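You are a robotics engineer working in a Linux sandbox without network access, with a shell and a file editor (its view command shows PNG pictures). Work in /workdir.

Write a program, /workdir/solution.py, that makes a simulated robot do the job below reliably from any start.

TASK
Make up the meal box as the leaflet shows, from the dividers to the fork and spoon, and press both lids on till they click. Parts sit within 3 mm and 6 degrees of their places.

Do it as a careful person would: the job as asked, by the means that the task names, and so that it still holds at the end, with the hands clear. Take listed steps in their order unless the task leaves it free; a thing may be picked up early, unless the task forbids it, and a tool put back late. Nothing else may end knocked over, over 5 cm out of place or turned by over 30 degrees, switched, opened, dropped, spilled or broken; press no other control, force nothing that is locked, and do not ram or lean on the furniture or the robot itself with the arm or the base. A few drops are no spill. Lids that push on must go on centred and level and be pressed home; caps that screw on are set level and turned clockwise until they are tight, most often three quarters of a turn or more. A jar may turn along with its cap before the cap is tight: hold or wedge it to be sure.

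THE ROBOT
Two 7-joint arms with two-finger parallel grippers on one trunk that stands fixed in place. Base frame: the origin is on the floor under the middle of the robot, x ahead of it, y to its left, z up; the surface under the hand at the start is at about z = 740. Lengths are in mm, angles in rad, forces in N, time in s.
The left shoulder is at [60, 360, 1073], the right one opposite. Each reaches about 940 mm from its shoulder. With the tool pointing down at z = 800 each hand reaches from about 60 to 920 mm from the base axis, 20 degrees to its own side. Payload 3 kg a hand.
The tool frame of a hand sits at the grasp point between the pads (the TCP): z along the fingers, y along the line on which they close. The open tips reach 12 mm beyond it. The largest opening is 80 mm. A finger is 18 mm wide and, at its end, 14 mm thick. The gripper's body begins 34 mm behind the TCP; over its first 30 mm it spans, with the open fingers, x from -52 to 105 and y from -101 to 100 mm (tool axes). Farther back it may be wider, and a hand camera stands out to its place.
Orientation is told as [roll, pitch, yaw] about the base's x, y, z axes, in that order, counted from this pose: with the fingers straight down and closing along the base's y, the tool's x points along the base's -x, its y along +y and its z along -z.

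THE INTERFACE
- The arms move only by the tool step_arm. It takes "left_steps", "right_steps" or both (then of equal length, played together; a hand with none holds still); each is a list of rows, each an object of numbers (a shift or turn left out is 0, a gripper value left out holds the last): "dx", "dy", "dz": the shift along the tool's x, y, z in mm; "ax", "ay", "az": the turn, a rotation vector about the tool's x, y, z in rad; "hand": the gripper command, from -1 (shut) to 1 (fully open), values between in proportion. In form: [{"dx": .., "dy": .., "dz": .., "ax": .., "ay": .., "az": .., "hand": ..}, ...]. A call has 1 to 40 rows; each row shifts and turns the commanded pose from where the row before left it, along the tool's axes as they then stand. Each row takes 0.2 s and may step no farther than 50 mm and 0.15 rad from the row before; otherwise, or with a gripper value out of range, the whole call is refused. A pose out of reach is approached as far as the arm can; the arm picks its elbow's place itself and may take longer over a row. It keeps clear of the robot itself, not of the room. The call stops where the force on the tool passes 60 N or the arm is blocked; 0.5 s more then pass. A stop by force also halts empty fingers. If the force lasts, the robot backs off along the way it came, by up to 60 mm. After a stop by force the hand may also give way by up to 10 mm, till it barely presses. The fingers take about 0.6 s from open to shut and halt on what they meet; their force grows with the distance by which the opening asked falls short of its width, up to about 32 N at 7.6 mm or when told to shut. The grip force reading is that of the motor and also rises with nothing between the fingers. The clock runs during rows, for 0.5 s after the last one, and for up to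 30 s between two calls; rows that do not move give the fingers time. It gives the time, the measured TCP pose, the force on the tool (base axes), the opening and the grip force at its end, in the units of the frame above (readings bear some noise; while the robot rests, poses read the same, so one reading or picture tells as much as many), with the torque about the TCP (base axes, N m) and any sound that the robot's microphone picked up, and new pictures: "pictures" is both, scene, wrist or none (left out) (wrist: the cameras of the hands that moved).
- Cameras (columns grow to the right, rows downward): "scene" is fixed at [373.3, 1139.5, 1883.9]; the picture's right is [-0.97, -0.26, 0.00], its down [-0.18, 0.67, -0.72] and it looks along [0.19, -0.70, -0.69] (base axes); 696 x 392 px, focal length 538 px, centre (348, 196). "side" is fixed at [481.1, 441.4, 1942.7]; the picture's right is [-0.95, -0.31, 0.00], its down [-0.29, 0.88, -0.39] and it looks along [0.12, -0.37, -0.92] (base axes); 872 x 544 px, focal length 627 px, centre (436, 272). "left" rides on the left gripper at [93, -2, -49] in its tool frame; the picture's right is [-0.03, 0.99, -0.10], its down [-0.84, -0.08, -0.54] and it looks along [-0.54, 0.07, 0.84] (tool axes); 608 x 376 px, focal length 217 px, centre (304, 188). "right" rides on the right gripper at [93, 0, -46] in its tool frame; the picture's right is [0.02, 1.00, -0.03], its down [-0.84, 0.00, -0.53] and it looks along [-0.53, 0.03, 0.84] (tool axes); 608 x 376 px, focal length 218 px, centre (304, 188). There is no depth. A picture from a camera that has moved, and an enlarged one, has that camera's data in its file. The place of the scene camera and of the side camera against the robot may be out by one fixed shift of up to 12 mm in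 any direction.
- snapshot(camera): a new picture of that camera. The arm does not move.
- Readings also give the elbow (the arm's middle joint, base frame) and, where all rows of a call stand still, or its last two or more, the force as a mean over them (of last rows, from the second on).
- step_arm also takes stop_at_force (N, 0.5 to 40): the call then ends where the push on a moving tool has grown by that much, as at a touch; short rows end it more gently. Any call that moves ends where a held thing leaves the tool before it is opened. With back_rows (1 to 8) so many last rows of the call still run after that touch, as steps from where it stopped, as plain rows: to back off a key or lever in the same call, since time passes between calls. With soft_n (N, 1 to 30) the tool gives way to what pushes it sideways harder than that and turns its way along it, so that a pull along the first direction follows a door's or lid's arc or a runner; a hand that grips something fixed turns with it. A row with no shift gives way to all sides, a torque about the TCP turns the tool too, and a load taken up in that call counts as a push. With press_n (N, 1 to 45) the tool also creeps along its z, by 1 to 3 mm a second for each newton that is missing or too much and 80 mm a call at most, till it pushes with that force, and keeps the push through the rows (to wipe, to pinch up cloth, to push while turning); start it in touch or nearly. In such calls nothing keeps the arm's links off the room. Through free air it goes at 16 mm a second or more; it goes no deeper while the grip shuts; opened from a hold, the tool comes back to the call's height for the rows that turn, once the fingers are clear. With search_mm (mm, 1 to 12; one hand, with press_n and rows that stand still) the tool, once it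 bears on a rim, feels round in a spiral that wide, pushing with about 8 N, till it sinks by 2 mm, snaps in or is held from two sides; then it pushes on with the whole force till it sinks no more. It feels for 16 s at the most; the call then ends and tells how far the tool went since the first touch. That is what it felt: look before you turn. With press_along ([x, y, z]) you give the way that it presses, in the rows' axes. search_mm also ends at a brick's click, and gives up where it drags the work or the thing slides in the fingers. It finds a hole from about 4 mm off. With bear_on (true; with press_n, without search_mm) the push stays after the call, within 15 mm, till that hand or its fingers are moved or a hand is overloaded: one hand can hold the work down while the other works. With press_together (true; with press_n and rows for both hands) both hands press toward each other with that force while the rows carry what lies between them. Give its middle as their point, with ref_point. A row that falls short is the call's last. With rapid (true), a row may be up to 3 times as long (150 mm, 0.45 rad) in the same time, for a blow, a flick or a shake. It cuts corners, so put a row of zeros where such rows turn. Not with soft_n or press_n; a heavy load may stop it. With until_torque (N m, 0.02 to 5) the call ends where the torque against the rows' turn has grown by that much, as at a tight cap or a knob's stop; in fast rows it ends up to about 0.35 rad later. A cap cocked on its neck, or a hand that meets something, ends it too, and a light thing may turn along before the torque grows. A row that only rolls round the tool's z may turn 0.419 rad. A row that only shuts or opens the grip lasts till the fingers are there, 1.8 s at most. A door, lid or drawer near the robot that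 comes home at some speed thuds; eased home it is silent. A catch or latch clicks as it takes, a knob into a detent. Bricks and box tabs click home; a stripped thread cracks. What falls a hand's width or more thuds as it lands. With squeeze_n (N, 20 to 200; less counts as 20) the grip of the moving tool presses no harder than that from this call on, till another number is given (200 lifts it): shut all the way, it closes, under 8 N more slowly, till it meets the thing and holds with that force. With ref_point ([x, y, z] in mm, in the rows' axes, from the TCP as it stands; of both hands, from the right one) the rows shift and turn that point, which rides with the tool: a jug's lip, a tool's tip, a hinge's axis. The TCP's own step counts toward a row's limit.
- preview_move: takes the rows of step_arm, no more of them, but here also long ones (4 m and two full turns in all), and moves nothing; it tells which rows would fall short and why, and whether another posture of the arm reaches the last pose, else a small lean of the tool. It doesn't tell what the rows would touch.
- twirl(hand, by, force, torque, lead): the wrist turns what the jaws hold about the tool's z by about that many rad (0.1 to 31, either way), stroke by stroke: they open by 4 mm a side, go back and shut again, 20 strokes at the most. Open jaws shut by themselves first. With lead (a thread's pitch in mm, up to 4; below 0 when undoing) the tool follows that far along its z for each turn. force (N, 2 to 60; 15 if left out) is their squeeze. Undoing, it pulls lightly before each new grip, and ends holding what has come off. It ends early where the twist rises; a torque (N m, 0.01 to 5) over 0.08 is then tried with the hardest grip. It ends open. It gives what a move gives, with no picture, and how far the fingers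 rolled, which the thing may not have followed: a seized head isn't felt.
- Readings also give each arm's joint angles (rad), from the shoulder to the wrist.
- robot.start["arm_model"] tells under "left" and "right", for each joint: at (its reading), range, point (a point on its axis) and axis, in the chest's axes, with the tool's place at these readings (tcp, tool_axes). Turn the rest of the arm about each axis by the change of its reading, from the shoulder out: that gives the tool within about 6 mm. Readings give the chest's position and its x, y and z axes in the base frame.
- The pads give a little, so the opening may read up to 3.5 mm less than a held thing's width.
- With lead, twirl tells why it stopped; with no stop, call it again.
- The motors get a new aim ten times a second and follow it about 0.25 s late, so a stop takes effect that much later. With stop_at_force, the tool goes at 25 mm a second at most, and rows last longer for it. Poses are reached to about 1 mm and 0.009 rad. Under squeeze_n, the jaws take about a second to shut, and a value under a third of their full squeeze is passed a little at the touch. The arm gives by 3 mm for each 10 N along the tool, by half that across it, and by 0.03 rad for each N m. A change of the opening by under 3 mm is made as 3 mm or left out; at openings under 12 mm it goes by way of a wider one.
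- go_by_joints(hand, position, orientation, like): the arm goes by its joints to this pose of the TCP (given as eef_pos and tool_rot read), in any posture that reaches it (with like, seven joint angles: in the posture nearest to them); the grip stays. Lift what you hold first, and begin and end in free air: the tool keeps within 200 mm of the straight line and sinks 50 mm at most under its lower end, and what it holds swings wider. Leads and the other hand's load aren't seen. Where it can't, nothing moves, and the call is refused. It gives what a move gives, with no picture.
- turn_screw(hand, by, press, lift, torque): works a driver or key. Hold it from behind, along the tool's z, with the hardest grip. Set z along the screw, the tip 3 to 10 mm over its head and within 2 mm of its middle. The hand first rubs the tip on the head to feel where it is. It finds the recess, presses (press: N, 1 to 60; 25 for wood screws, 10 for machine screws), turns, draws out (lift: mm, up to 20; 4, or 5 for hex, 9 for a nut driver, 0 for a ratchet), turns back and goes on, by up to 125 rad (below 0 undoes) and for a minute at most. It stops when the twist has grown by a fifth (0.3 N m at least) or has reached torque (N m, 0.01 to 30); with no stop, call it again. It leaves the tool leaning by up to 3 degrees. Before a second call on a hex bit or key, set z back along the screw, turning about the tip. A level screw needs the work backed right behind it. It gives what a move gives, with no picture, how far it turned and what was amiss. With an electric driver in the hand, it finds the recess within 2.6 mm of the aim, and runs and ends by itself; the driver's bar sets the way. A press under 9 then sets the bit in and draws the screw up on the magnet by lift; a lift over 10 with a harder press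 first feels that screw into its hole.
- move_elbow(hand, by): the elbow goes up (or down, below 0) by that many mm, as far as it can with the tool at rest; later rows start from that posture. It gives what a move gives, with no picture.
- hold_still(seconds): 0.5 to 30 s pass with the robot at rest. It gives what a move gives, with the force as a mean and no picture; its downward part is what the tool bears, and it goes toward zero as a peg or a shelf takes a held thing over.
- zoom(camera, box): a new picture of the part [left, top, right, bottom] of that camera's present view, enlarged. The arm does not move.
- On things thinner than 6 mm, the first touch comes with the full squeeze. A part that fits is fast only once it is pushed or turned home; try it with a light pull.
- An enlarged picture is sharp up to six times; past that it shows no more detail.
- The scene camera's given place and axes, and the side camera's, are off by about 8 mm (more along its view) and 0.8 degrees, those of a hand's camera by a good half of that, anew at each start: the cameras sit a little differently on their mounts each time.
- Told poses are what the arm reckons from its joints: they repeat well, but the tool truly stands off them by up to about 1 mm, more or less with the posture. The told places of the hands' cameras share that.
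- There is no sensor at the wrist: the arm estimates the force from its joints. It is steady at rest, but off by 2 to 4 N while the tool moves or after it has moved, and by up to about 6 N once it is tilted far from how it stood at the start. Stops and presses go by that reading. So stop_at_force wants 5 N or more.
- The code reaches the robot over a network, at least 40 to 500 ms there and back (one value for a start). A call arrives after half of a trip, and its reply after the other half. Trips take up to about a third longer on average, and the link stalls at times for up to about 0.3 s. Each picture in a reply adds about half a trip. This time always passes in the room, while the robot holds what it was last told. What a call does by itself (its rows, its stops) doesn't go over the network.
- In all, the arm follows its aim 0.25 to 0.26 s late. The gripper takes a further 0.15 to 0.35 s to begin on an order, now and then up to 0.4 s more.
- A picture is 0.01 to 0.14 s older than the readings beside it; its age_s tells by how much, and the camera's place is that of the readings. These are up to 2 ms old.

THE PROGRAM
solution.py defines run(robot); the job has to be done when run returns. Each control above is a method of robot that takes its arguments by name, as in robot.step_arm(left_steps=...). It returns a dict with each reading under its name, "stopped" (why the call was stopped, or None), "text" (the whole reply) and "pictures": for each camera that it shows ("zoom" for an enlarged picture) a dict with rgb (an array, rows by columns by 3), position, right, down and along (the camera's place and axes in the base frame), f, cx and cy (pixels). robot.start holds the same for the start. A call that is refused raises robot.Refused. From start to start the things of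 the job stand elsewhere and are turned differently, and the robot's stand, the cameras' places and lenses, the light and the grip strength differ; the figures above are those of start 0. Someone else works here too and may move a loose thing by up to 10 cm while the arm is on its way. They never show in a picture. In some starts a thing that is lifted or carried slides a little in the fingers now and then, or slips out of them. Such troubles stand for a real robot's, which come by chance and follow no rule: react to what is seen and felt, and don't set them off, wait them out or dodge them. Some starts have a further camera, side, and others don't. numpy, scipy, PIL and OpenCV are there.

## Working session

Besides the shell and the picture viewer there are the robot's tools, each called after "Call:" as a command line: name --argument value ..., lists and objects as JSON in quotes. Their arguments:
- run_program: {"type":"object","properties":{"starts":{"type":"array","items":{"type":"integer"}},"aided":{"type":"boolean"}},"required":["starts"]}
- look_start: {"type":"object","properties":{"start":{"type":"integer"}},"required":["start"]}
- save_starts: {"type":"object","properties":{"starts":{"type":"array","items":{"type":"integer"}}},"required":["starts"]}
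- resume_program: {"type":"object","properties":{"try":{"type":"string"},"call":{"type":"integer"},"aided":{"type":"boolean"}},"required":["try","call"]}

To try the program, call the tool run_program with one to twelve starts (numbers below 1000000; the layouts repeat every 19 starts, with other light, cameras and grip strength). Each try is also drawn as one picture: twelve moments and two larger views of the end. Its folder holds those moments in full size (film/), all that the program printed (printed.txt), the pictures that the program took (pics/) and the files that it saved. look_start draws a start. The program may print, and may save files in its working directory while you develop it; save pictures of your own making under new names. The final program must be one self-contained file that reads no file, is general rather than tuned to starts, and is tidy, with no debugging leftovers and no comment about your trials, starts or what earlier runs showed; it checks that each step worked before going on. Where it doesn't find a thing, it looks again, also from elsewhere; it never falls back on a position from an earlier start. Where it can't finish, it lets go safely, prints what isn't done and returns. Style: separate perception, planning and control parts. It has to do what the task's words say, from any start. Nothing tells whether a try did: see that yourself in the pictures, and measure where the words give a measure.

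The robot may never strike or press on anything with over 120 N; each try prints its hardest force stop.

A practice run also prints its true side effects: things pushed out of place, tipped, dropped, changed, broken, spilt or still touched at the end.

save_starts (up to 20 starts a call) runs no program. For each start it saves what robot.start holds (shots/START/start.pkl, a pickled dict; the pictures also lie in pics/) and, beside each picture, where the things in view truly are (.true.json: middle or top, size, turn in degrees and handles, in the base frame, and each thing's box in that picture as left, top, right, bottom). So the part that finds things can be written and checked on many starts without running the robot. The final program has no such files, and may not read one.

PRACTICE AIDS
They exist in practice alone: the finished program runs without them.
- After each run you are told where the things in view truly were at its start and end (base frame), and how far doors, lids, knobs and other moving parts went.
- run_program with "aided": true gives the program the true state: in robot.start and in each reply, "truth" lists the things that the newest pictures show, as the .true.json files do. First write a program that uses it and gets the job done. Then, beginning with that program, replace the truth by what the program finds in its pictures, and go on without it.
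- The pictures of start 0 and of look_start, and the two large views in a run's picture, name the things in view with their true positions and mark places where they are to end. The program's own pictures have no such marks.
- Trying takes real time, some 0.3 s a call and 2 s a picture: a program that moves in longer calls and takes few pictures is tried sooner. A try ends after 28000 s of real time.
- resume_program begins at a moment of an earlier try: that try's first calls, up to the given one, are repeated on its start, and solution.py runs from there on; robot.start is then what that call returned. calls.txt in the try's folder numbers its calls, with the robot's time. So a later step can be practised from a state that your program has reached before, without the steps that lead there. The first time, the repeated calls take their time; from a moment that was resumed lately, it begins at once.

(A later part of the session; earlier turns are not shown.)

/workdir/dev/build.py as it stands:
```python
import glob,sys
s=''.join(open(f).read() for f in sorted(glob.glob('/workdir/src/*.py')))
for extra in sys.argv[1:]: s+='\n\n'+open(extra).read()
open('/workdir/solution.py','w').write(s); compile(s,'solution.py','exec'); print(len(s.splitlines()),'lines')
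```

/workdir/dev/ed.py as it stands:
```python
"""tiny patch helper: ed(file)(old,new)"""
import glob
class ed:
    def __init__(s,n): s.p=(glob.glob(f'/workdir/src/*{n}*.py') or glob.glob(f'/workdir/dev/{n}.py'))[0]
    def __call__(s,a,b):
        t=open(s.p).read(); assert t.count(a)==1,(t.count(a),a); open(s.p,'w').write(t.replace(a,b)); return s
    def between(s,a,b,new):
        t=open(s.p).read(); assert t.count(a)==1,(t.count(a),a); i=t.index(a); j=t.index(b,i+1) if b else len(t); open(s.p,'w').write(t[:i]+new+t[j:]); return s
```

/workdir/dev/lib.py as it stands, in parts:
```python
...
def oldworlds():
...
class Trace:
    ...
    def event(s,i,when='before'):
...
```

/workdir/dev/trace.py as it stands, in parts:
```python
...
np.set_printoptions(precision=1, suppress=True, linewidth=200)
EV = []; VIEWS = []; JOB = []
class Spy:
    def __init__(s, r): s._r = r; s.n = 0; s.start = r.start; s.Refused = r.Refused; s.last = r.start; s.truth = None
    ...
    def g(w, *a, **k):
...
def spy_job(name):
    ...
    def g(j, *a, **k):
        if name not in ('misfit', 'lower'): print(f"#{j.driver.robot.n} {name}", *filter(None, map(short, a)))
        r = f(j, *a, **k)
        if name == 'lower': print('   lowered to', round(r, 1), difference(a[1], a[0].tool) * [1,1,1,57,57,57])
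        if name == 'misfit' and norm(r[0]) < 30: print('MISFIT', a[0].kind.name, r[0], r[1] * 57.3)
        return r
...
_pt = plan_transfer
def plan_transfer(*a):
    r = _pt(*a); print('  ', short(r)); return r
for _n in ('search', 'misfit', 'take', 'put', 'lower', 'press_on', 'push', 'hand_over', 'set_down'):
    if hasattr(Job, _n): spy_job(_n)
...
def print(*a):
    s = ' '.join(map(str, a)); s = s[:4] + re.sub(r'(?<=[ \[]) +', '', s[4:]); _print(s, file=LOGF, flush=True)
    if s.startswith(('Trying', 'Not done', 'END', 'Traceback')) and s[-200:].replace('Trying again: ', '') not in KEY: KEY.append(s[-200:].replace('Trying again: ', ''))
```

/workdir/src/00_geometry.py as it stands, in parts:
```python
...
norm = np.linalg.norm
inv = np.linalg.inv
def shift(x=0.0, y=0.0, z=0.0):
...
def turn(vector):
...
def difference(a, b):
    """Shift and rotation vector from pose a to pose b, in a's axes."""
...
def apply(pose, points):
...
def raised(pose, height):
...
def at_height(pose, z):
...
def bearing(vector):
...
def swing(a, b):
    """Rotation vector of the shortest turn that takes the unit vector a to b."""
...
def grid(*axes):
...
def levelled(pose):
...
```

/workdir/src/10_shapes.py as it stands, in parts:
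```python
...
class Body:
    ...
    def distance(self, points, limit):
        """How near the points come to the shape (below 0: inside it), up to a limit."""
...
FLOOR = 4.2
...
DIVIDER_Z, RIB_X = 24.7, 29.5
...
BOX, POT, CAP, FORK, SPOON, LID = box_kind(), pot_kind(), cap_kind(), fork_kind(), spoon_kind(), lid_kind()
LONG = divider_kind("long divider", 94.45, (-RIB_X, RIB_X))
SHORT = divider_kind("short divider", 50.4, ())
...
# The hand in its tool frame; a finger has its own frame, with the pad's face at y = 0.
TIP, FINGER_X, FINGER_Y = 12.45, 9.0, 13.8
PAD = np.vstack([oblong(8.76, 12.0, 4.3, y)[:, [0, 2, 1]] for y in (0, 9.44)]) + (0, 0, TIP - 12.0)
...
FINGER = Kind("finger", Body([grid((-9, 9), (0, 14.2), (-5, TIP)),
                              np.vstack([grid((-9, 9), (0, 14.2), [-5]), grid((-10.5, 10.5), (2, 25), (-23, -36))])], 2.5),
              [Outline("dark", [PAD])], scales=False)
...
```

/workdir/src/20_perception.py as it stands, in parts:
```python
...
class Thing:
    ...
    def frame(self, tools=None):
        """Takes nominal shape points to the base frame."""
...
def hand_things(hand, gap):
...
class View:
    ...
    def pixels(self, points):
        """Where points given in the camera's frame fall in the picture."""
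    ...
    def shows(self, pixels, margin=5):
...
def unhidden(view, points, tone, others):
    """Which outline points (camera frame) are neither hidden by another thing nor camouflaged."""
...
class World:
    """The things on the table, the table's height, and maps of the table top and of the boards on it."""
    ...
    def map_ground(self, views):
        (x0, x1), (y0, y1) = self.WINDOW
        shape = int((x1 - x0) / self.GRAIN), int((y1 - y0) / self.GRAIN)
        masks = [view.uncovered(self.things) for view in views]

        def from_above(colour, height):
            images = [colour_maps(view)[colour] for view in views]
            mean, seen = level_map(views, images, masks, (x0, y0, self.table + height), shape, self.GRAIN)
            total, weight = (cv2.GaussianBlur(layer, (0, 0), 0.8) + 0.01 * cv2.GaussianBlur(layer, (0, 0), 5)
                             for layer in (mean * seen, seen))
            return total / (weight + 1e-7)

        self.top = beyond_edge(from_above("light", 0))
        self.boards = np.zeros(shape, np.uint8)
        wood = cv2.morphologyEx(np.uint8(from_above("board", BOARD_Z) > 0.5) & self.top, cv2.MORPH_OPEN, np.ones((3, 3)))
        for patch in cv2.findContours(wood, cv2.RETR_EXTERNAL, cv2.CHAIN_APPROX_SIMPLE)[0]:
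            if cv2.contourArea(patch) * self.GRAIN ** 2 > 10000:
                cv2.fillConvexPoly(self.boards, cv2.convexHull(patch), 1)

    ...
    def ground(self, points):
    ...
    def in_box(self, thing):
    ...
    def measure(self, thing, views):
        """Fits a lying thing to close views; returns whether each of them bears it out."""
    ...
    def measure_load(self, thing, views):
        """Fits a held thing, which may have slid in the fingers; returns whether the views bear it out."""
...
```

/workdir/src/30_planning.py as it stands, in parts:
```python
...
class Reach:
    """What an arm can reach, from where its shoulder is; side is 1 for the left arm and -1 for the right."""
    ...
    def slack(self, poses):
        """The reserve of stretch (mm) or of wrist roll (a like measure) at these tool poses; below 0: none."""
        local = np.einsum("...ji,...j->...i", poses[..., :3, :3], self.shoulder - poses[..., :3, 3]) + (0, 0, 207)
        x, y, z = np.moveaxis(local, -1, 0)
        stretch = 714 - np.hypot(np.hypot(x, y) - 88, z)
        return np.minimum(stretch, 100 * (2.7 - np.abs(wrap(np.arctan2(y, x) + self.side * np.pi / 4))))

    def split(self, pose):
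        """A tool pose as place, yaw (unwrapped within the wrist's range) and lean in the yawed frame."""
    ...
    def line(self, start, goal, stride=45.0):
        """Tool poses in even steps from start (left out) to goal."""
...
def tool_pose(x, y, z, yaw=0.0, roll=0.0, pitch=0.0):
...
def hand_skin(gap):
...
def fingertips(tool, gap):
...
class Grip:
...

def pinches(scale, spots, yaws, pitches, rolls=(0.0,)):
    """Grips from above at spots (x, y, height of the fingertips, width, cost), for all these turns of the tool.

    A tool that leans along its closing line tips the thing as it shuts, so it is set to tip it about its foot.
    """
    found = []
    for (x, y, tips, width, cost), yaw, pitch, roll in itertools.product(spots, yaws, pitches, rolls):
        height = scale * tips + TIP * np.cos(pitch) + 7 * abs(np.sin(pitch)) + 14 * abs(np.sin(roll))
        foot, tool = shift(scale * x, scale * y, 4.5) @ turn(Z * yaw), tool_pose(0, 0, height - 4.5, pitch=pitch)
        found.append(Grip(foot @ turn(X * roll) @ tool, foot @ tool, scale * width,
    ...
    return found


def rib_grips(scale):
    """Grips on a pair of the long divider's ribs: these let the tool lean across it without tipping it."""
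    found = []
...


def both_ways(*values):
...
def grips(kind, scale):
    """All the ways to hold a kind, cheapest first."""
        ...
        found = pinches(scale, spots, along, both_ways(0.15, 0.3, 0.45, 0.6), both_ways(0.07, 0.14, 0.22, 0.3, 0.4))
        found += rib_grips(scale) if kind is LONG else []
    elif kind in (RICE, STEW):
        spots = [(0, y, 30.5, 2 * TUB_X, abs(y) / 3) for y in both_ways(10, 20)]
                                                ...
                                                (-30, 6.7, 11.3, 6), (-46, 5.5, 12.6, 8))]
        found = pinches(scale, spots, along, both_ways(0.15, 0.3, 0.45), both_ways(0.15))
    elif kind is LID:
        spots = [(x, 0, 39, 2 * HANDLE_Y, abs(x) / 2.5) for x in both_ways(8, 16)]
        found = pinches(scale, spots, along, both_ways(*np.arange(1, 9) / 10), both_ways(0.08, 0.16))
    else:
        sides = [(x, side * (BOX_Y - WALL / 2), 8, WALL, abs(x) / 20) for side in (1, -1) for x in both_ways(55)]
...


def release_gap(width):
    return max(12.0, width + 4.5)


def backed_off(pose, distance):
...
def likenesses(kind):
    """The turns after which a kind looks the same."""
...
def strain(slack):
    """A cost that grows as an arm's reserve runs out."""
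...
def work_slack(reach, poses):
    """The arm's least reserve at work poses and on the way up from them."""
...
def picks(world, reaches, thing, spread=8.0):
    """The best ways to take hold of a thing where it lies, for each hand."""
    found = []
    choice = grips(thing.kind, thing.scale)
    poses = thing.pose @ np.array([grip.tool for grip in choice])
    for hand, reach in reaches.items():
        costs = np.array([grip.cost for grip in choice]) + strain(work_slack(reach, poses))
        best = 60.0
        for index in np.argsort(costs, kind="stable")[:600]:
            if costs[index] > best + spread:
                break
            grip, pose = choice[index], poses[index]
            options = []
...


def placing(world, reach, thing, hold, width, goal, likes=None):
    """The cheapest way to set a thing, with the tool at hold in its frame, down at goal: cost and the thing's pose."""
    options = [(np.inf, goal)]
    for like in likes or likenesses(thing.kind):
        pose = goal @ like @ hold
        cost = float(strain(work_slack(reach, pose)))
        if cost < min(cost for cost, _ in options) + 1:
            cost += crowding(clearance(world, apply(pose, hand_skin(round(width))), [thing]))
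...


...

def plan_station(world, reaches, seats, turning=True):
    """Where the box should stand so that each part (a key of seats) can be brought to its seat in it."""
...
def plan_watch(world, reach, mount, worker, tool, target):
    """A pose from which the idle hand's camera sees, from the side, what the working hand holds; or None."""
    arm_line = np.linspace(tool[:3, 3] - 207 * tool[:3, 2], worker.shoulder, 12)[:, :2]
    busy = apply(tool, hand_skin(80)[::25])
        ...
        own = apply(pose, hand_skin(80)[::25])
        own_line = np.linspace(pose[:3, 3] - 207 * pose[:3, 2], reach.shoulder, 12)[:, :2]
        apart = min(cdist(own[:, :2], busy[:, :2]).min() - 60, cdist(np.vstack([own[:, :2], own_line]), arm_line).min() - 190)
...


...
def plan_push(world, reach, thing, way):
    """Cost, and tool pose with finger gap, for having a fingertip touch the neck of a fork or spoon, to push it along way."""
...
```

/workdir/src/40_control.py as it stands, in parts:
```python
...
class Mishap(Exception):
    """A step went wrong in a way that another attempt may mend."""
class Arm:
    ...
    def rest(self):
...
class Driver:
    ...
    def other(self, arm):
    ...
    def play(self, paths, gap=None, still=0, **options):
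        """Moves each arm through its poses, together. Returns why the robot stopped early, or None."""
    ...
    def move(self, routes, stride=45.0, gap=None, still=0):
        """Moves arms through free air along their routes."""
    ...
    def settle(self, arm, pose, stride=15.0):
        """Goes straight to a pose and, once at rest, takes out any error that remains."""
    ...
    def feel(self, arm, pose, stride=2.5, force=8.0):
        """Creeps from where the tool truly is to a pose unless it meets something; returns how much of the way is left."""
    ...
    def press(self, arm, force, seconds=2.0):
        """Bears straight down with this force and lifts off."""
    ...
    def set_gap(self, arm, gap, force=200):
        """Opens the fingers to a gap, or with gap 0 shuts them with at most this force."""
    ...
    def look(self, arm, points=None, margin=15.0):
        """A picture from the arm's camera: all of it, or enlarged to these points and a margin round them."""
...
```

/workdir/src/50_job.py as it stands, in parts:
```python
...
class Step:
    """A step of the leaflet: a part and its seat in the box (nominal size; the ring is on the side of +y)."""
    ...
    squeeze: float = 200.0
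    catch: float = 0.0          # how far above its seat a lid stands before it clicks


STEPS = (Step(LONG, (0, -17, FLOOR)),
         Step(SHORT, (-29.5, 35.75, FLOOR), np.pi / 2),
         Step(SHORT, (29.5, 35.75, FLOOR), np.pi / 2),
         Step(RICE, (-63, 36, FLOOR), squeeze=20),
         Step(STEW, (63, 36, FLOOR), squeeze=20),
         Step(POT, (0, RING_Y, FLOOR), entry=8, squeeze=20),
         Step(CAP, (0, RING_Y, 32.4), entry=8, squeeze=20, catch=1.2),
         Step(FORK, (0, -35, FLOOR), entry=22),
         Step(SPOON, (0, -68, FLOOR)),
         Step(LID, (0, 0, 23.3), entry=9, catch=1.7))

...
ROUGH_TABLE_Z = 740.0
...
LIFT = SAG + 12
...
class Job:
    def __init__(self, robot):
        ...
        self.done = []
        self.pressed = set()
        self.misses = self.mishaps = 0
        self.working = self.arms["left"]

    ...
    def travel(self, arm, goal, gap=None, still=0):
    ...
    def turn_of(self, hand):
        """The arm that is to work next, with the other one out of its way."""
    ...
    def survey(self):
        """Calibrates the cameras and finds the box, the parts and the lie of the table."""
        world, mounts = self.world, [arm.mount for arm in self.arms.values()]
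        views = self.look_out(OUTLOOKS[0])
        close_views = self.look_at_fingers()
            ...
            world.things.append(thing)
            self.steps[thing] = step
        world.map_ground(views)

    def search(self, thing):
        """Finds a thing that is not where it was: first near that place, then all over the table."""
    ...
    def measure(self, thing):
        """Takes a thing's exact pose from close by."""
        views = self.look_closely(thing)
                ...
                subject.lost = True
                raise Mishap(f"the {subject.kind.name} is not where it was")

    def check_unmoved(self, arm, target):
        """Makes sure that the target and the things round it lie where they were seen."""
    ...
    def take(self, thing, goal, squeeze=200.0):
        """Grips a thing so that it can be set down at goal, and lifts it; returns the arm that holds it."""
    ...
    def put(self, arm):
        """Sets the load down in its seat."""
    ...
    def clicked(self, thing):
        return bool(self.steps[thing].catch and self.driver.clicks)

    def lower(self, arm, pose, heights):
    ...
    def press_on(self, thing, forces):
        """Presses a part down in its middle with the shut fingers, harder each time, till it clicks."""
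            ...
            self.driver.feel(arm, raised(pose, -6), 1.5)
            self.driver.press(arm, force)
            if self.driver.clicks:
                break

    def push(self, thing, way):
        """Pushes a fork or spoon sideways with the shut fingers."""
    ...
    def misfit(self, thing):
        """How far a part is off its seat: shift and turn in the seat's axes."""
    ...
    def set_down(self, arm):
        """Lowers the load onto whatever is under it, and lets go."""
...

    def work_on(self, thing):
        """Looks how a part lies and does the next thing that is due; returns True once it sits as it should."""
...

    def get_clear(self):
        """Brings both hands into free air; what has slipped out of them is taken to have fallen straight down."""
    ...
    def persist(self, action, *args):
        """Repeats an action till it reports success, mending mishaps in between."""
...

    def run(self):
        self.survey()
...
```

```bash
cd /workdir && cat > dev/t_slot.py <<'E'
from lib import *
def foot_cover(w,thing,views):
    half=thing.kind.body.high[0]-8
    out=[]
    for view in views:
        pts=apply(inv(view.camera)@thing.frame(),grid(np.arange(-half,half,3.),[0],[5,17]))
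        ok=(view.shows(view.pixels(pts))&unhidden(view,pts,None,[t for t in w.things if t is not thing]+[h for h in view.hands if h.kind is FINGER])).reshape(-1,2).all(1)
        rgb=cv2.remap(view.rgb,view.pixels(pts).astype(np.float32).reshape(-1,2,2),None,cv2.INTER_LINEAR)
        red=np.log((rgb[...,0]+10.)/(rgb[...,1]+10.))
        r=red[:,0]/np.median(red[ok,1])
        out.append(''.join(' ' if not o else str(int(np.clip(x*10,0,9))) for o,x in zip(ok,r)))
    return out
for d in sorted(glob.glob('/workdir/runs/01[23]_*')):
    t=Trace(d)
    for i,e in enumerate(t.ev):
        if e['name']=='measure' and e['after'][e['args'][0][1]][0] in('long divider','short divider') and (d[-1]!='5' or i<18):
            w,(th,vs)=t.event(i,'after')
            if not w.in_box(th): print(d[-1:],i,'|'.join(foot_cover(w,th,vs)))
E
python3 dev/t_slot.py
```

```text
0 17 8888777777788899989999999999994322212999999999999999999999|3344444555555599699888888887777878849999678888887888888887
0 23 88999999999999999999999999999|78898899989989899988999999899
0 29 99999999999999999999999999999|78889989899998888889898999899
2 17 9998999999999998958889998999999999988797778878777888777777|9999999999999999999999999999999999999699777888788888888788
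2 23 88989645445555655434656757687|77887889898889899999999999999
2 29 77687676787777877886778899999|89998688887879888887777698898
4 17 5567767877788888997998878998899789998889979999999999888888|9999899999999999998697799999898889999998987999999998999889
4 23 98889999999999999999999999899|68787889878989787889879988977
4 29 99999999999998642111999999889|76898898898888989899999998899
1 17       8888888989989989999999999999999999999999989888889988|8100011198999999999999999999999998999997999991111111899999
1 23                    8898989899|99989889999898778768989789988
1 29 68888889998998999999999999999|99997677677766667666666669999
3 17 3555465767779899975999999999999989997999999999999999999999|4444555456666768969887888977868676676879799998799899999   
3 23 76886676677877976675767898999|99979999999999999889987999999
3 29 88887898978988989898999999989|88989787998997698776644566879
4 17 5676767877788888996997879999899889998879879999999899889888|9989999999999999999697799998899899999999987899899999988998
4 23 88998998999999999999999999988|88898988989889887898998897888
4 29 89999999998998864221999999989|67778788888788877878889998978
5 17         99999999999799999999999999999989988777778777878777|8899888888989998899889879887787777778889888999998888878777
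6 17 899899999999999999689899999999999999798487777777777777777 |9999999999999999999987999999999999887777987777777777777767
6 23 99999999998999999989899999999|99999999999888887887777777787
6 29 99888788878888888898998999999|78787765676466466546546579999
7 17 9999999999999999999999988898899988988799786877666655555555|9999999999999999999999965666666666666799969855555555555554
7 23 99999999999999999999999999999|88888888898999999999989999999
7 29 98987787878888788788787889999|88988888999999988889898799999
```

```bash
cd /workdir && cat src/00_geometry.py | sed -n 1,98p; sed -n 1,95p src/10_shapes.py | grep -n -A32 "^class Body"; grep -h -B2 -A6 "left the tool" runs/013_start4/trace.txt | cut -c1-200 | head -20; cat dev/t_plan.py
```

```text
"""Makes up the meal box of the leaflet with a two-armed robot.

Parts of this file: geometry, shapes, perception, planning, control and the job itself.
Lengths are in mm, angles in rad, forces in N; poses are 4 x 4 matrices in the base frame.
"""
import functools
import itertools
from dataclasses import dataclass, field, replace

import cv2
import numpy as np
from scipy.spatial import ConvexHull
from scipy.spatial.distance import cdist
from scipy.spatial.transform import Rotation


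# ======================================================================================
# Geometry
# ======================================================================================

X, Y, Z = np.eye(3)
TOOL_DOWN = np.diag([-1.0, 1.0, -1.0, 1.0])
norm = np.linalg.norm
inv = np.linalg.inv


def shift(x=0.0, y=0.0, z=0.0):
    pose = np.eye(4)
    pose[:3, 3] = x, y, z
    return pose


def turn(vector):
    pose = np.eye(4)
    pose[:3, :3] = cv2.Rodrigues(np.asarray(vector, float))[0]
    return pose


def rotvec(pose):
    return Rotation.from_matrix(pose[:3, :3]).as_rotvec()


def nudge(step):
    """The pose change for a shift (first three numbers) and a rotation vector (last three)."""
    return shift(*step[:3]) @ turn(step[3:6])


def difference(a, b):
    """Shift and rotation vector from pose a to pose b, in a's axes."""
    change = inv(a) @ b
    return np.r_[change[:3, 3], rotvec(change)]


def apply(pose, points):
    return np.asarray(points, float) @ pose[:3, :3].T + pose[:3, 3]


def raised(pose, height):
    return shift(z=height) @ pose


def at_height(pose, z):
    return raised(pose, z - pose[2, 3])


def wrap(angle):
    return (angle + np.pi) % (2 * np.pi) - np.pi


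def bearing(vector):
    return float(np.arctan2(vector[1], vector[0]))


def swing(a, b):
    """Rotation vector of the shortest turn that takes the unit vector a to b."""
    axis = np.cross(a, b)
    return axis / max(norm(axis), 1e-12) * np.arctan2(norm(axis), np.dot(a, b))


def tilt(pose):
    return float(np.arccos(np.clip(pose[2, 2], -1, 1)))


def grid(*axes):
    return np.stack(np.meshgrid(*axes, indexing="ij"), -1).reshape(-1, len(axes)).astype(float)


def about(point, change):
    """The same pose change, with its turn made about the given point."""
    return shift(*point) @ change @ shift(*-np.asarray(point, float))


def levelled(pose):
    return shift(*pose[:3, 3]) @ turn(Z * bearing(pose[:3, 0]))


def ramp(value, low, high):
    return np.clip((value - low) / (high - low), 0, 1)
32:class Body:
33-    """A rigid shape made of convex pieces, each given by its corners."""
34-
35-    def __init__(self, pieces, spacing=4.0):
36-        self.pieces = pieces
37-        hulls = [ConvexHull(piece) for piece in pieces]
38-        planes = [np.unique(hull.equations.round(3), axis=0) for hull in hulls]
39-        self.planes = np.vstack(planes)
40-        self.first_planes = np.cumsum([0] + [len(p) for p in planes[:-1]])
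41-        self.corners = np.vstack(pieces)
42-        self.low, self.high = self.corners.min(0), self.corners.max(0)
43-        self.skin = np.vstack([self._spread(hull, spacing) for hull in hulls])
44-
45-    @staticmethod
46-    def _spread(hull, spacing):
47-        points = [hull.points]
48-        for a, b, c in hull.points[hull.simplices]:
49-            t = grid(*(np.linspace(0, 1, int(length / spacing * 1.5) + 2)
50-                       for length in (max(norm(b - a), norm(c - a)), norm(c - b))))
51-            points.append(a + t[:, :1] * (b - a + t[:, 1:] * (c - b)))
52-        points = np.vstack(points)
53-        return points[np.unique(np.floor(points / spacing), axis=0, return_index=True)[1]]
54-
55-    def _heights(self, points):
56-        return points @ self.planes[:, :3].T + self.planes[:, 3]
57-
58-    def distance(self, points, limit):
59-        """How near the points come to the shape (below 0: inside it), up to a limit."""
60-        near = points[((points > self.low - limit) & (points < self.high + limit)).all(1)]
61-        if not len(near):
62-            return limit
63-        return min(limit, np.maximum.reduceat(self._heights(near), self.first_planes, axis=1).min())
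64-
   #209 l stop_8 z775.1 F[0 -1 1] g52.8 
   #210 l squee20 z775.1 F[0 -1 1] g39.9 
   #211 l z803.1 F[-1 0 0] g36.9 stopped in row 4 (left hand): the held thing left the tool; the commanded pose is now the measured one {'stopped in row 4 (left hand)': 'the held thing left the tool; 
Trying again: the left arm did not get through (stopped in row 4 (left hand): the held thing left the tool; the commanded pose is now the measured one).
Trying again: the sauce pot slipped out of the fingers.
#212 search sauce pot[679.3 483.5 791.4]
  E49 identify ['sauce pot[679.3 483.5 791.4]'] -> sauce pot[680. 479.8 765.3] | 
  E50 refind sauce pot[680. 479.8 765.3] -> True d[0.1 -4. -26.1 -0.7 1.4 0.2] | 
  E51 measure sauce pot[679.8 479.7 764.4] -> True d[0.1 0.1 -0.9 0.6 -1. 1.7] | sauce:98/265,99/269
#222 take sauce pot[679.8 479.7 764.4]
from lib import *
R={'left':Reach(np.array([60,360,1073.]),1),'right':Reach(np.array([60,-360,1073.]),-1)}
ims=[]
for i,w in list(oldworlds().items())[int(sys.argv[1])::int(sys.argv[2])]:
    t0=time.time(); seats={}
    for k,p,a in STEPS:
        t=next(t for t in sorted(w.things,key=lambda t:t.pose[0,3]) if t.kind is k and t not in seats); seats[t]=shift(*np.multiply(p,w.scale))@turn(Z*a)
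    st=plan_station(w,R,seats); cv2.imwrite(f'../view/p{i:02d}.png',topview(w,[Thing(BOX,st,w.scale)],i))
    out=f'{i}: {st[:2,3].round()} {bearing(st[:3,0]):.1f} {time.time()-t0:.0f}s'
    for t,seat in [(w.box,np.eye(4))]+list(seats.items()):
        p=plan_transfer(w,R,t,st@seat)
        if p is None: out+=f' |{t.kind.name[:5]} NONE'
        else:
            c=placing(w,R[p.hand],t,p.grip.settled,p.grip.width,st@seat)[0]
            out+=f' |{t.kind.name[:2]} {p.hand[0]} {p.grip.cost:.0f}/{p.cost:.0f}+{c:.0f}'
        t.pose=st@seat
    print(out,'%.0fs'%(time.time()-t0),flush=True)
```

```bash
cd /workdir && cp -r src src_013 && python3 - <<'E'
import sys; sys.path.insert(0,'dev')
from ed import ed
e=ed('planning')
e.between('def pinches(','def rib_grips(','''def pinches(scale, spots, yaws, pitches, rolls=(0.0,), flip=0.0):
    """Grips from above at spots (x, y, height of the fingertips, width, cost), for all these turns of the tool.

    A tool that leans along its closing line tips the thing as it shuts, so it is set to tip it about its foot.
    With flip, all this applies to the thing as it lies after that turn about its x.
    """
    found = []
    for (x, y, tips, width, cost), yaw, pitch, roll in itertools.product(spots, yaws, pitches, rolls):
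        height = scale * tips + TIP * np.cos(pitch) + 7 * abs(np.sin(pitch)) + 14 * abs(np.sin(roll))
        foot = turn(-X * flip) @ shift(scale * x, scale * y, 4.5) @ turn(Z * yaw)
        tool = tool_pose(0, 0, height - 4.5, pitch=pitch)
        found.append(Grip(foot @ turn(X * roll) @ tool, foot @ tool, scale * width,
                          cost + 8 * abs(pitch) + 20 * abs(roll) + 100 * roll ** 2))
    return found


''')
e('''        found += rib_grips(scale) if kind is LONG else []
''','''        spots = [(x, -side * DIVIDER_Z / 2, -4 if kind is LONG else -2, DIVIDER_Z, abs(x) / 20)
                 for x in (both_ways(55, 70) if kind is LONG else both_ways(20, 38))]
'''.replace('''        spots = [(x, -side * DIVIDER_Z / 2, -4 if kind is LONG else -2, DIVIDER_Z, abs(x) / 20)
                 for x in (both_ways(55, 70) if kind is LONG else both_ways(20, 38))]
''','''        for side in (1, -1):
            spots = [(x, -side * DIVIDER_Z / 2, -3.5 if kind is LONG else -2, DIVIDER_Z, abs(x) / 20)
                     for x in (both_ways(12, 50, 70) if kind is LONG else both_ways(25, 38))]
            found += pinches(scale, spots, along, both_ways(0.15, 0.3, 0.45), flip=side * np.pi / 2)
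'''))
e('''        found = pinches(scale, spots, along, both_ways(0.15, 0.3, 0.45), both_ways(0.15))
''','''        found = pinches(scale, spots, along, both_ways(0.15, 0.3, 0.45), both_ways(0.15))
        spots = [(x, 0, -middle - 4.5, width, cost) for x, middle, width, cost in
                 ((-58, 3.3, 13.3, 0), (-46, 4.6, 12.6, 1), (-30, 6.7, 11.3, 3), (10, 9.6, 7.5, 3))]
        found += pinches(scale, spots, along, both_ways(0.15, 0.3, 0.45), flip=np.pi)
''')
e('''    choice = grips(thing.kind, thing.scale)
    poses = thing.pose @ np.array([grip.tool for grip in choice])
    for hand, reach in reaches.items():
        costs = np.array([grip.cost for grip in choice]) + strain(work_slack(reach, poses))
        best = 60.0
''','''    choice = grips(thing.kind, thing.scale)
    if thing.kind is LONG and world.ground(thing.skin).min() > world.table:
        choice = choice + rib_grips(thing.scale)
    poses = thing.pose @ np.array([grip.tool for grip in choice])
    for hand, reach in reaches.items():
        costs = np.array([grip.cost for grip in choice]) + strain(work_slack(reach, poses))
        costs[poses[:, 2, 2] > -0.5] = np.inf
        best = HOPELESS
''')
e('''def release_gap(width):''','''HOPELESS = 60.0     # the cost from which on a pose is of no use


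def release_gap(width):''')
e('''    """Grips on a pair of the long divider's ribs: these let the tool lean across it without tipping it."""''',
  '''    """Grips on a pair of the long divider's ribs: these let the tool lean across it while a board's slot holds it."""''')
e('''def placing(world, reach, thing, hold, width, goal, likes=None):''','''def placing(world, reach, thing, hold, width, goal):''')
e('''    for like in likes or likenesses(thing.kind):
        pose = goal @ like @ hold
        cost = float(strain(work_slack(reach, pose)))
        if cost < min(cost for cost, _ in options) + 1:''','''    for like in likenesses(thing.kind):
        pose = goal @ like @ hold
        cost = float(strain(work_slack(reach, pose)))
        if cost < min(cost for cost, _ in options) + 1 and pose[2, 2] < -0.5:''')
e.between('def plan_transfer(','def plan_station(','''def hands_apart(change, gap, opening):
    """How near the hands come as one moves in to this change from the other's tool, and the other draws back."""
    poses = change, backed_off(change, 25), shift(z=25) @ change
    skin = np.vstack([apply(pose, hand_skin(round(opening))[::2]) for pose in poses])
    return min(part.kind.body.distance(apply(inv(part.pose), skin), 15) for part in hand_things(None, gap))


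def plan_meeting(world, giver, taker, change):
    """Cost and pose for the giving tool, high between the arms, with the taking tool at this change from it."""
    wrist_to_wrist = apply(change, -WRIST * Z) + WRIST * Z
    facing = turn(swing(wrist_to_wrist / norm(wrist_to_wrist), taker.side * Y))
    place = at_height(shift(*((giver.shoulder + taker.shoulder) / 2 + 450 * X)), world.table + 270)
    poses = np.array([place @ turn(Y * angle) @ facing for angle in np.arange(24) * np.pi / 12])
    costs = sum(strain(reach.slack(tools) - 90) + 4 * (1 - tools[:, :3, 2] @ (0.3, 0, -0.95)) + 0.5 * (1 + tools[:, 0, 0])
                for reach, tools in ((giver, poses), (taker, poses @ change)))
    return costs.min(), poses[costs.argmin()]


def plan_hand_over(world, giver, taker, thing, hold, width, goal):
    """How to pass a thing, held with the tool at hold in its frame, on its way to goal: cost, new grip, giver's pose."""
    best = HOPELESS, None, None
    for grip in grips(thing.kind, thing.scale):
        if grip.roll > 0.01 or grip.tool[2, 2] > -0.5 or grip.cost > best[0]:
            continue
        change = inv(hold) @ grip.tool
        room = hands_apart(change, width + 12, min(80, grip.width + 16))
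        if room > 6:
            cost, pose = plan_meeting(world, giver, taker, change)
            cost += grip.cost + 15 - room
            if cost < best[0]:
                rights_it = hold[2, 2] > -0.5
                cost += min(placing(world, taker, thing, grip.tool, grip.width, goal)[0], 30 if rights_it else np.inf)
                best = min(best, (cost, grip, pose), key=lambda option: option[0])
    return best


def plan_transfer(world, reaches, thing, goal):
    """The best pick from which the thing can be set down at goal, by the same hand if possible; or None."""
    options = sorted(picks(world, reaches, thing), key=lambda pick: pick.cost)
    best, best_cost, known = None, 1.5 * HOPELESS, {}
    for pick in options:
        if pick.cost > best_cost:
            break
        hold = pick.grip.settled
        key = pick.hand, tuple(hold[2].round(2) if not thing.kind.folds else hold.round(2).ravel())
        if key not in known:
            known[key] = placing(world, reaches[pick.hand], thing, hold, pick.grip.width, goal)[0]
        cost = pick.cost + known[key] + 0.2 * abs(reaches[pick.hand].split(pick.pose)[3])
        if cost < best_cost and known[key] < HOPELESS:
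            best, best_cost = pick, cost
    if best or thing.kind not in (LONG, SHORT, FORK, SPOON):
        return best
    for pick in options[:16]:
        giver, taker = sorted(reaches.values(), key=lambda reach: reach is not reaches[pick.hand])
        cost, grip, _ = plan_hand_over(world, giver, taker, thing, pick.grip.settled, pick.grip.width, goal)
        if grip and pick.cost + cost < best_cost:
            best, best_cost = pick, pick.cost + cost
    return best


''')
e("self.shoulder - poses[..., :3, 3]) + (0, 0, 207)","self.shoulder - poses[..., :3, 3]) + WRIST * Z")
e("tool[:3, 3] - 207 * tool[:3, 2]","tool[:3, 3] - WRIST * tool[:3, 2]")
e("pose[:3, 3] - 207 * pose[:3, 2]","pose[:3, 3] - WRIST * pose[:3, 2]")
ed('shapes')("TIP, FINGER_X, FINGER_Y = 12.45, 9.0, 13.8","TIP, FINGER_X, FINGER_Y, WRIST = 12.45, 9.0, 13.8, 207.0")
E
cat > dev/t_plan.py <<'E'
from lib import *
R={'left':Reach(np.array([60,360,1073.]),1),'right':Reach(np.array([60,-360,1073.]),-1)}
flip=len(sys.argv)>3
for i,w in list(oldworlds().items())[int(sys.argv[1])::int(sys.argv[2])]:
    t0=time.time(); seats={}
    try:
      for s in STEPS:
        t=next(t for t in sorted(w.things,key=lambda t:t.pose[0,3]) if t.kind is s.kind and t not in seats); seats[t]=shift(*np.multiply(s.place,w.scale))@turn(Z*s.yaw)
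    except StopIteration: print(i,'incomplete'); continue
    st=plan_station(w,R,seats)
    out=f'{i}: {st[:2,3].round()} {bearing(st[:3,0]):.1f} {time.time()-t0:.0f}s'
    for t,seat in [(w.box,np.eye(4))]+list(seats.items()):
        if flip and len(t.kind.faces)>1:
            t.pose=at_height(levelled(t.pose),w.ground(t.skin).max())@t.kind.faces[1]
        t1=time.time(); p=plan_transfer(w,R,t,st@seat)
        if p is None: out+=f' |{t.kind.name[:5]} NONE({len(picks(w,R,t))})'
        elif not flip or len(t.kind.faces)>1:
            c=placing(w,R[p.hand],t,p.grip.settled,p.grip.width,st@seat)[0]
            out+=f' |{t.kind.name[:2]} {p.hand[0]} {p.grip.cost:.0f}/{p.cost:.0f}'
            if c>HOPELESS:
                o=R['left' if p.hand=='right' else 'right']; c,g,m=plan_hand_over(w,R[p.hand],o,t,p.grip.settled,p.grip.width,st@seat)
                out+=f' x{p.grip.tool[0,3]:.0f}>{g.tool[0,3]:.0f} H{c:.0f} P{placing(w,o,t,g.tool,g.width,st@seat)[0]:.0f} {time.time()-t1:.0f}s'
            else: out+=f'+{c:.0f}'
        t.pose=st@seat
    print(out,flush=True)
E
cd dev; (timeout 500 python3 t_plan.py 0 4 f > /tmp/a.txt 2>&1 &  timeout 500 python3 t_plan.py 1 4 f > /tmp/b.txt 2>&1; wait); cat /tmp/a.txt /tmp/b.txt
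```

```text
0: [685. -18.] -0.1 6s |long  NONE(0) |sh l 2/13 x38>-28 H6 P0 3s |short NONE(0) |fork NONE(0) |sp r 5/15 x-30>6 H22 P11 1s
4: [720.  65.] -2.1 8s |long  NONE(0) |sh l 2/12 x35>-26 H10 P3 4s |sh l 2/12 x35>-26 H7 P0 4s |fo r 0/1 x-53>6 H21 P13 5s |sp r 0/0 x-53>6 H21 P10 5s
8: [690. -47.] 0.3 7s |long  NONE(0) |sh l 3/16 x41>-30 H4 P0 1s |sh l 2/13 x41>-30 H6 P0 3s |fo r 0/2 x-62>6 H23 P14 4s |sp r 0/2 x-62>6 H22 P10 4s
12: [710.  95.] -0.6 7s |lo l 1/5 x0>-66 H6 P0 4s |sh l 2/13 x37>-27 H6 P0 3s |sh l 2/13 x37>-27 H7 P0 3s |fo r 0/1 x-57>-4 H22 P13 5s |sp r 0/1 x-57>6 H19 P11 5s
1: [720.  60.] -2.1 9s |long  NONE(0) |sh l 2/13 x37>-27 H8 P2 4s |sh l 2/13 x37>-27 H5 P0 3s |fo r 0/1 x-57>-4 H21 P12 5s |sp r 0/1 x-57>6 H19 P10 5s
5: [ 657. -132.] -0.1 7s |long  NONE(0) |sh l 2/13 x39>-28 H6 P0 3s |short NONE(0) |fo r 0/1 x-59>-4 H22 P12 4s |sp r 0/1 x-59>6 H22 P13 3s
9: [719. -95.] 1.1 6s |long  NONE(0) |sh l 2/13 x39>-28 H5 P0 3s |short NONE(0) |fo r 0/2 x-59>6 H38 Pinf 3s |sp r 0/1 x-59>6 H38 Pinf 3s
14: [690. -74.] 1.5 7s |long  NONE(0) |sh l 2/12 x-36>27 H5 P0 3s |sh l 3/18 x36>-27 H4 P0 1s |fo r 0/1 x-55>6 H22 P13 3s |sp r 0/1 x-55>6 H25 P15 3s
```

```bash
cd /workdir && python3 - <<'E'
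import sys; sys.path.insert(0,'dev')
from ed import ed
e=ed('planning')
e('''            found += pinches(scale, spots, along, both_ways(0.15, 0.3, 0.45), flip=side * np.pi / 2)
''','''            found += pinches(scale, spots, along, both_ways(0.15, 0.3, 0.45), flip=side * np.pi / 2)
            ribs = [(x, -side * DIVIDER_Z / 2, 1, 10, 4) for x in (RIB_X, -RIB_X) if kind is LONG]
            found += pinches(scale, ribs, across, both_ways(*np.arange(1, 9) / 10), flip=side * np.pi / 2)
''')
e('''def pinches(scale''','''def from_above(poses):
    return poses[..., 2, 2] < -0.55


def pinches(scale''')
e("costs[poses[:, 2, 2] > -0.5] = np.inf","costs[~from_above(poses)] = np.inf")
e("+ 1 and pose[2, 2] < -0.5:","+ 1 and from_above(pose):")
e("grip.tool[2, 2] > -0.5 or","not from_above(grip.tool) or")
e('''                rights_it = hold[2, 2] > -0.5
                cost += min(placing(world, taker, thing, grip.tool, grip.width, goal)[0], 30 if rights_it else np.inf)
''','''                passing_back = np.inf if from_above(hold) else HOPELESS / 2
                cost += min(placing(world, taker, thing, grip.tool, grip.width, goal)[0], passing_back)
''')
e.between('''        options = sorted(picks(world, reaches, thing), key=lambda pick: pick.cost)
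        likes''','''        for pick, like in itertools.product(options[:40]''','''        options = sorted(picks(world, reaches, thing), key=lambda pick: pick.cost)
        firsts = {pick.hand: pick for pick in reversed(options)}.values()
        plain = [grip for grip in grips(thing.kind, thing.scale) if from_above(grip.tool)][:24]
        likes = likenesses(thing.kind) if thing.kind.folds else [np.eye(4)]
        if not thing.kind.folds:
            options = [replace(pick, grip=grip) for pick in firsts for grip in plain if abs(grip.tool[0, 0]) > 0.99]
        elif options and not from_above(options[0].grip.tool):
            options = [replace(pick, hand=hand, grip=grip)
                       for grip in plain for pick in firsts for hand in reaches if hand != pick.hand]
''')

e=ed('control')
e('''        for arm in self.arms.values():
            self.check_load(arm)
        return''','''        for arm in self.arms.values():
            self.check_load(arm, arm in paths and "left the tool" in str(reply["stopped"]))
        return''')
e('''    def check_load(self, arm):
        if arm.load and arm.gap < arm.held_gap - min(4.0, 0.6 * arm.held_gap):''','''    @staticmethod
    def check_load(arm, felt_going):
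        if arm.load and (felt_going or arm.gap < arm.held_gap - min(4.0, 0.6 * arm.held_gap)):''')
e.between('    def press(self','    def set_gap','''    def press(self, arm, force, seconds=2.0):
        """Bears straight down with this force and lifts off; what the robot's own push lacks is added by going deeper."""
        start, own = arm.aim, min(force, self.HARDEST_PUSH)
        self.play({arm: []}, still=int(seconds * 5), press_n=own, press_along=(-start[2, :3]).tolist())
        arm.aim = at_height(start, arm.tool[2, 3] - self.GIVE * max(arm.force[2], 0))
        if force > own:
            deeper = raised(arm.aim, -self.GIVE * np.clip(force - arm.force[2], 0, force))
            self.play({arm: arm.reach.line(arm.aim, deeper, 0.8)}, still=3)
        self.play({arm: arm.reach.line(arm.aim, raised(start, 15), 10)}, still=3)
        arm.aim = arm.tool

''')
e('''    GIVE = 0.3          # mm for each newton along the tool
''','''    GIVE = 0.3          # mm for each newton along the tool
    HARDEST_PUSH = 45.0
''')

e=ed('perception')
e('''    def __init__(self):
        self.things = []''','''    def __init__(self, table):
        self.table = table
        self.things = []''')
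e("self.box = self.table = self.scale =","self.box = self.scale =")

e=ed('job')
e("self.world = World()","self.world = World(ROUGH_TABLE_Z)")
e.between('''        self.check_unmoved(arm, thing)
''','    def put(self','''        self.check_unmoved(arm, thing)
        if self.driver.feel(arm, pick.pose) > 3:
            self.world.snags += list(fingertips(arm.tool, arm.gap))
            raise Mishap(f"the fingers met something on the way to the {thing.kind.name}")
        self.close_on(arm, thing, pick.grip, squeeze)
        arm.hold(thing, shift(*difference(arm.tool, pick.pose)[:3] * (1, 0, 1)) @ inv(pick.grip.settled), pick.grip.width)
        self.driver.move({arm: [raised(arm.aim, LIFT)]}, 7)
        return arm

    def close_on(self, arm, thing, grip, squeeze):
        opening = arm.gap
        self.driver.set_gap(arm, 0, squeeze)
        if not max(1.0, grip.width - 6) < arm.gap < grip.width + 3 + 30 * grip.roll:
            self.driver.set_gap(arm, opening)
            raise Mishap(f"the fingers did not close on the {thing.kind.name}")

    def let_go(self, arm):
        arm.unload()
        self.driver.set_gap(arm, release_gap(arm.gap))
        self.driver.move({arm: [backed_off(arm.aim, 35)]}, 12)

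    def hand_over(self, giver, goal):
        """Passes the load to the other hand, which takes it so that it can be set down at goal."""
        world, thing, taker = self.world, giver.load, self.driver.other(giver)
        for _ in range(3):
            held = thing.pose
            _, grip, pose = plan_hand_over(world, giver.reach, taker.reach, thing, inv(held), giver.held_gap, goal)
            if not grip:
                raise Mishap(f"there is no way to pass the {thing.kind.name} to the other hand")
            self.travel(giver, pose)
            self.travel(taker, backed_off(pose @ held @ grip.tool, 80), grip.width + 16, still=3)
            skin = apply(giver.tool, thing.skin)
            if not world.measure_load(thing, [self.driver.look(arm, skin) for arm in (giver, taker)]):
                raise Mishap(f"the {thing.kind.name} cannot be made out in the fingers")
            if hands_apart(thing.pose @ grip.tool, giver.held_gap + 12, taker.gap) > 3:
                break
            self.rest(taker)
        else:
            raise Mishap(f"the {thing.kind.name} keeps sliding in the fingers")
        pose = giver.tool @ thing.pose @ grip.tool
        try:
            self.driver.settle(taker, backed_off(pose, 25))
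            if self.driver.feel(taker, pose) > 3:
                raise Mishap(f"the fingers met something on the way to the {thing.kind.name}")
            self.close_on(taker, thing, grip, 200)
            taker.hold(thing, shift(*difference(taker.tool, pose)[:3] * (1, 0, 1)) @ inv(grip.tool), grip.width)
            giver.load = None
        finally:
            empty = giver if taker.load else taker
            self.driver.set_gap(empty, empty.gap + 12)
            self.driver.move({empty: [backed_off(empty.aim, 80)]}, 15)

''')
e('''    def lower(self, arm, pose, heights):''','''    def bring(self, thing):
        """Brings a part to its seat, by way of the other hand if the one that has it cannot set it down there."""
        goal = self.world.box.pose @ self.seat(thing)
        if not thing.holder:
            self.take(thing, goal, self.steps[thing].squeeze)
        for _ in range(3):
            arm = self.turn_of(thing.holder)
            if placing(self.world, arm.reach, thing, inv(thing.pose), arm.held_gap, goal)[0] < HOPELESS:
                self.put(arm)
                return
            self.hand_over(arm, goal)
        raise Mishap(f"neither hand can set the {thing.kind.name} down")

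    def lower(self, arm, pose, heights):''')
e('''            self.put(self.turn_of(thing.holder))
''','''            self.bring(thing)
''')
e("            self.put(self.take(thing, goal, step.squeeze))","            self.bring(thing)")
ed('control')('''    def unload(self):''','''    def hold(self, thing, pose, width):
        """Notes that a thing of this width is held, at this pose in the tool frame."""
        thing.pose, thing.holder = pose, self.name
        self.load, self.held_gap = thing, min(self.gap, width)

    def unload(self):''')
ed('lib')("w=World(); w.things","w=World(740); w.things")("if e[when] else World()","if e[when] else World(740)")
E
python3 dev/build.py dev/trace.py; cd dev; (timeout 200 python3 t_plan.py 0 8 f > /tmp/a.txt 2>&1 &  timeout 200 python3 t_plan.py 5 8 f > /tmp/b.txt 2>&1; wait); cut -c1-90 /tmp/a.txt /tmp/b.txt; grep -h "press" ../runs/012_start[02]/trace.txt | cut -c1-160
```

```text
2100 lines
0: [685. -18.] -0.1 6s |lo l 9/12 x29>-50 H8 P0 1s |sh l 2/13 x38>-28 H6 P0 3s |short NONE
8: [670. -57.] -3.0 8s |lo l 6/6 x32>-54 H6 P0 3s |sh l 3/16 x41>-30 H4 P0 1s |sh l 2/13 x
5: [ 657. -112.] -0.1 7s |long  NONE(0) |sh l 2/13 x39>-28 H6 P0 3s |short NONE(0) |fo r 0
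14: [690. -74.] 1.5 7s |lo l 7/8 x28>-48 H8 P0 3s |sh l 2/12 x-36>27 H5 P0 3s |sh l 3/18 x
#251 press_on pot lid[689.6 17.6 779.5]
   #255 l press25 z797.2 F[-6 3 25] g0.0 {'heard': 'snap'}
#376 press_on box lid[685.7 -17.5 792.9]
   #380 r press25 z832.6 F[-4 -4 24] g0.0 {'heard': 'snap'}
#250 press_on pot lid[668.6 131. 787.6]
   #254 l press25 z806.6 F[-6 4 25] g0.0 
#402 press_on box lid[682.1 99.3 802.9]
   #406 r press25 z844.8 F[-7 -4 25] g0.0 
   #410 r press45 z844.1 F[-9 -7 45] g0.0 {'heard': 'snap'}
```

```bash
cd /workdir && python3 - <<'E'
import sys; sys.path.insert(0,'dev')
from ed import ed
e=ed('job')
e.between('    def work_on(self','    def get_clear','''    def in_place(self, thing):
        (x, y, z), turned = self.misfit(thing)
        return np.hypot(x / 2 if thing.kind in (LONG, SHORT) else x, y) < 2.5 and z < 2.2 and norm(turned) < 0.085

    def work_on(self, thing):
        """Looks how a part lies and does the next thing that is due; returns True once it sits as it should."""
        if thing.holder:
            self.bring(thing)
        self.measure(thing)
        catch, presses = self.steps[thing].catch, self.presses[thing]
        (x, y, z), turned = self.misfit(thing)
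        sideways = -y * self.world.box.pose[:3, 1]
        fast = presses > 0 if self.clicked(thing) else presses > 1 and z < catch / 2
        if self.in_place(thing) and (fast or not catch):
            return True
        if catch and np.hypot(x, y) < 4 and z < catch + 3 and presses < 2:
            self.press_on(thing, (25, 45, 55))
        elif thing.kind in (LONG, SHORT, POT) and np.hypot(x, y) < 2.5 and z < 5 and not presses:
            self.press_on(thing, [15])
        elif abs(x) < 2.4 and abs(y) < 14 and z < 3 and norm(turned) < 0.15 and self.can_push(thing, sideways):
            self.push(thing, sideways)
        else:
            self.bring(thing)
        return False

    def can_push(self, thing, way):
        return thing.kind in (FORK, SPOON) and norm(way) > 1.3 and any(
            plan_push(self.world, reach, thing, way)[1] for reach in self.reaches.values())

    def check_contents(self):
        """Looks the filled box over and puts right what has shifted; returns True if nothing had."""
        world = self.world
        views = self.measure(self.done[-1])
        shifted = [thing for thing in self.done if thing.kind is not POT
                   and (not self.in_place(thing) if world.measure(thing, views) else thing.kind is FORK)]
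        return all([self.work_on(thing) for thing in shifted])

''')
e('''        return np.hypot(x / 2 if thing.kind in (LONG, SHORT) else x, y) < 2.5 and z < 2.2 and norm(turned) < 0.085
''','''        along, across = self.steps[thing].margins
        return np.hypot(x / along, y / across) < 1 and z < 2.2 and norm(turned) < 0.085
''')
e('''    catch: float = 0.0          # how far above its seat a lid stands before it clicks
''','''    catch: float = 0.0          # how far above its seat a lid stands before it clicks
    margins: tuple = (2.5, 2.5)     # how far it may be seen off its seat, along and across; more where walls guide it
''')
e("Step(LONG, (0, -17, FLOOR)),","Step(LONG, (0, -17, FLOOR), margins=(5, 2.5)),")
e("Step(SHORT, (-29.5, 35.75, FLOOR), np.pi / 2),","Step(SHORT, (-29.5, 35.75, FLOOR), np.pi / 2, margins=(5, 2.5)),")
e("Step(SHORT, (29.5, 35.75, FLOOR), np.pi / 2),","Step(SHORT, (29.5, 35.75, FLOOR), np.pi / 2, margins=(5, 2.5)),")
e("squeeze=20, catch=1.2),","squeeze=20, catch=1.2, margins=(4, 4)),")
e("Step(FORK, (0, -35, FLOOR), entry=22),","Step(FORK, (0, -35, FLOOR), entry=22, margins=(2.4, 1.8)),")
e("Step(SPOON, (0, -68, FLOOR)),","Step(SPOON, (0, -68, FLOOR), margins=(2.4, 1.8)),")
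e("entry=9, catch=1.7))","entry=9, catch=1.7, margins=(4, 4)))")
e("norm(way) > 1.3 and any(","norm(way) > 1 and any(")
e('''        """Takes a thing's exact pose from close by."""''','''        """Takes a thing's exact pose from close by, and returns the views."""''')
e('''                raise Mishap(f"the {subject.kind.name} is not where it was")
''','''                raise Mishap(f"the {subject.kind.name} is not where it was")
        return views
''')
e('''        self.pressed = set()
''','''        self.presses = collections.Counter()
        self.caught = set()
''')
e('''        return bool(self.steps[thing].catch and self.driver.clicks)
''','''        """Whether a lid has been heard to click since it was last taken."""
        if self.steps[thing].catch and self.driver.clicks:
            self.caught.add(thing)
        self.driver.clicks = 0
        return thing in self.caught
''')
e('''            self.driver.press(arm, force)
            if self.driver.clicks:
                break
''','''            self.driver.press(arm, force)
            if self.clicked(thing):
                break
        self.presses[thing] += 1
''')
e('''            self.take(thing, goal, self.steps[thing].squeeze)
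''','''            self.take(thing, goal, self.steps[thing].squeeze)
            self.presses[thing] = self.driver.clicks = 0
            self.caught.discard(thing)
''')
e('''        self.driver.move({arm: [raised(arm.aim, LIFT)]}, 7)
''','''        self.sources[thing] = pick
        self.driver.move({arm: [raised(arm.aim, LIFT)]}, 7)
''')
e('''        self.caught = set()
''','''        self.caught = set()
        self.sources = {}
''')
e('''        world, mounts = self.world, [arm.mount for arm in self.arms.values()]
''','''        world = self.world = World(ROUGH_TABLE_Z)
        self.steps, mounts = {}, [arm.mount for arm in self.arms.values()]
''')
e('''            self.steps[thing] = step
        world.map_ground(views)
''','''            self.steps[thing] = step
        world.map_ground(views)
        return True
''')
e.between('    def run(self):',None,'''    def make_up(self):
        self.persist(self.survey)
        self.persist(self.station_box)
        for thing in self.steps:
            if thing.kind is LID:
                self.persist(self.check_contents)
            self.persist(self.work_on, thing)
            self.done.append(thing)

    def wind_up(self):
        """Puts back whatever is still held and takes both hands clear."""
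        self.get_clear()
        for arm in self.arms.values():
            if arm.load:
                pick = self.sources[self.turn_of(arm.name).load]
                self.travel(arm, raised(pick.pose, LIFT) if pick.hand == arm.name else arm.rest)
                self.set_down(arm)
        self.rest(self.turn_of(self.working.name))


def run(robot):
    job = Job(robot)
    try:
        job.make_up()
    except Unfinished as reason:
        print(f"Not done: {', '.join(step.kind.name for step in STEPS[len(job.done):])}; {reason}.")
    for _ in range(3):
        try:
            job.wind_up()
            return
        except Mishap as mishap:
            print(f"While taking the hands clear, {mishap}.")
''')
ed('geometry')("import functools\n","import collections\nimport functools\n")
e=ed('perception')
e('''        self.box = self.scale = self.top = self.boards = None
''','''        self.box = self.scale = None
        self.top = self.boards = np.zeros([int((high - low) / self.GRAIN) for low, high in self.WINDOW], np.uint8)
''')
e('''        (x0, x1), (y0, y1) = self.WINDOW
        shape = int((x1 - x0) / self.GRAIN), int((y1 - y0) / self.GRAIN)
''','''        ((x0, _), (y0, _)), shape = self.WINDOW, self.top.shape
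''')
e=ed('trace')
e("        if name == 'misfit' and norm(r[0]) < 30: print('MISFIT', a[0].kind.name, r[0], r[1] * 57.3)","        if name == 'misfit' and norm(r[0]) < 30 and LAST != [str(r)]: LAST[:] = [str(r)]; print('MISFIT', a[0].kind.name, r[0], r[1] * 57.3)")
e("EV = []; VIEWS","LAST = []; EV = []; VIEWS")
e("'hand_over', 'set_down')","'hand_over', 'set_down', 'check_contents')")
e("s.startswith(('Trying', ","s.startswith(('While', 'Trying', ")
E
python3 dev/build.py dev/trace.py; python3 -c "import solution"
```

```text
2145 lines
```

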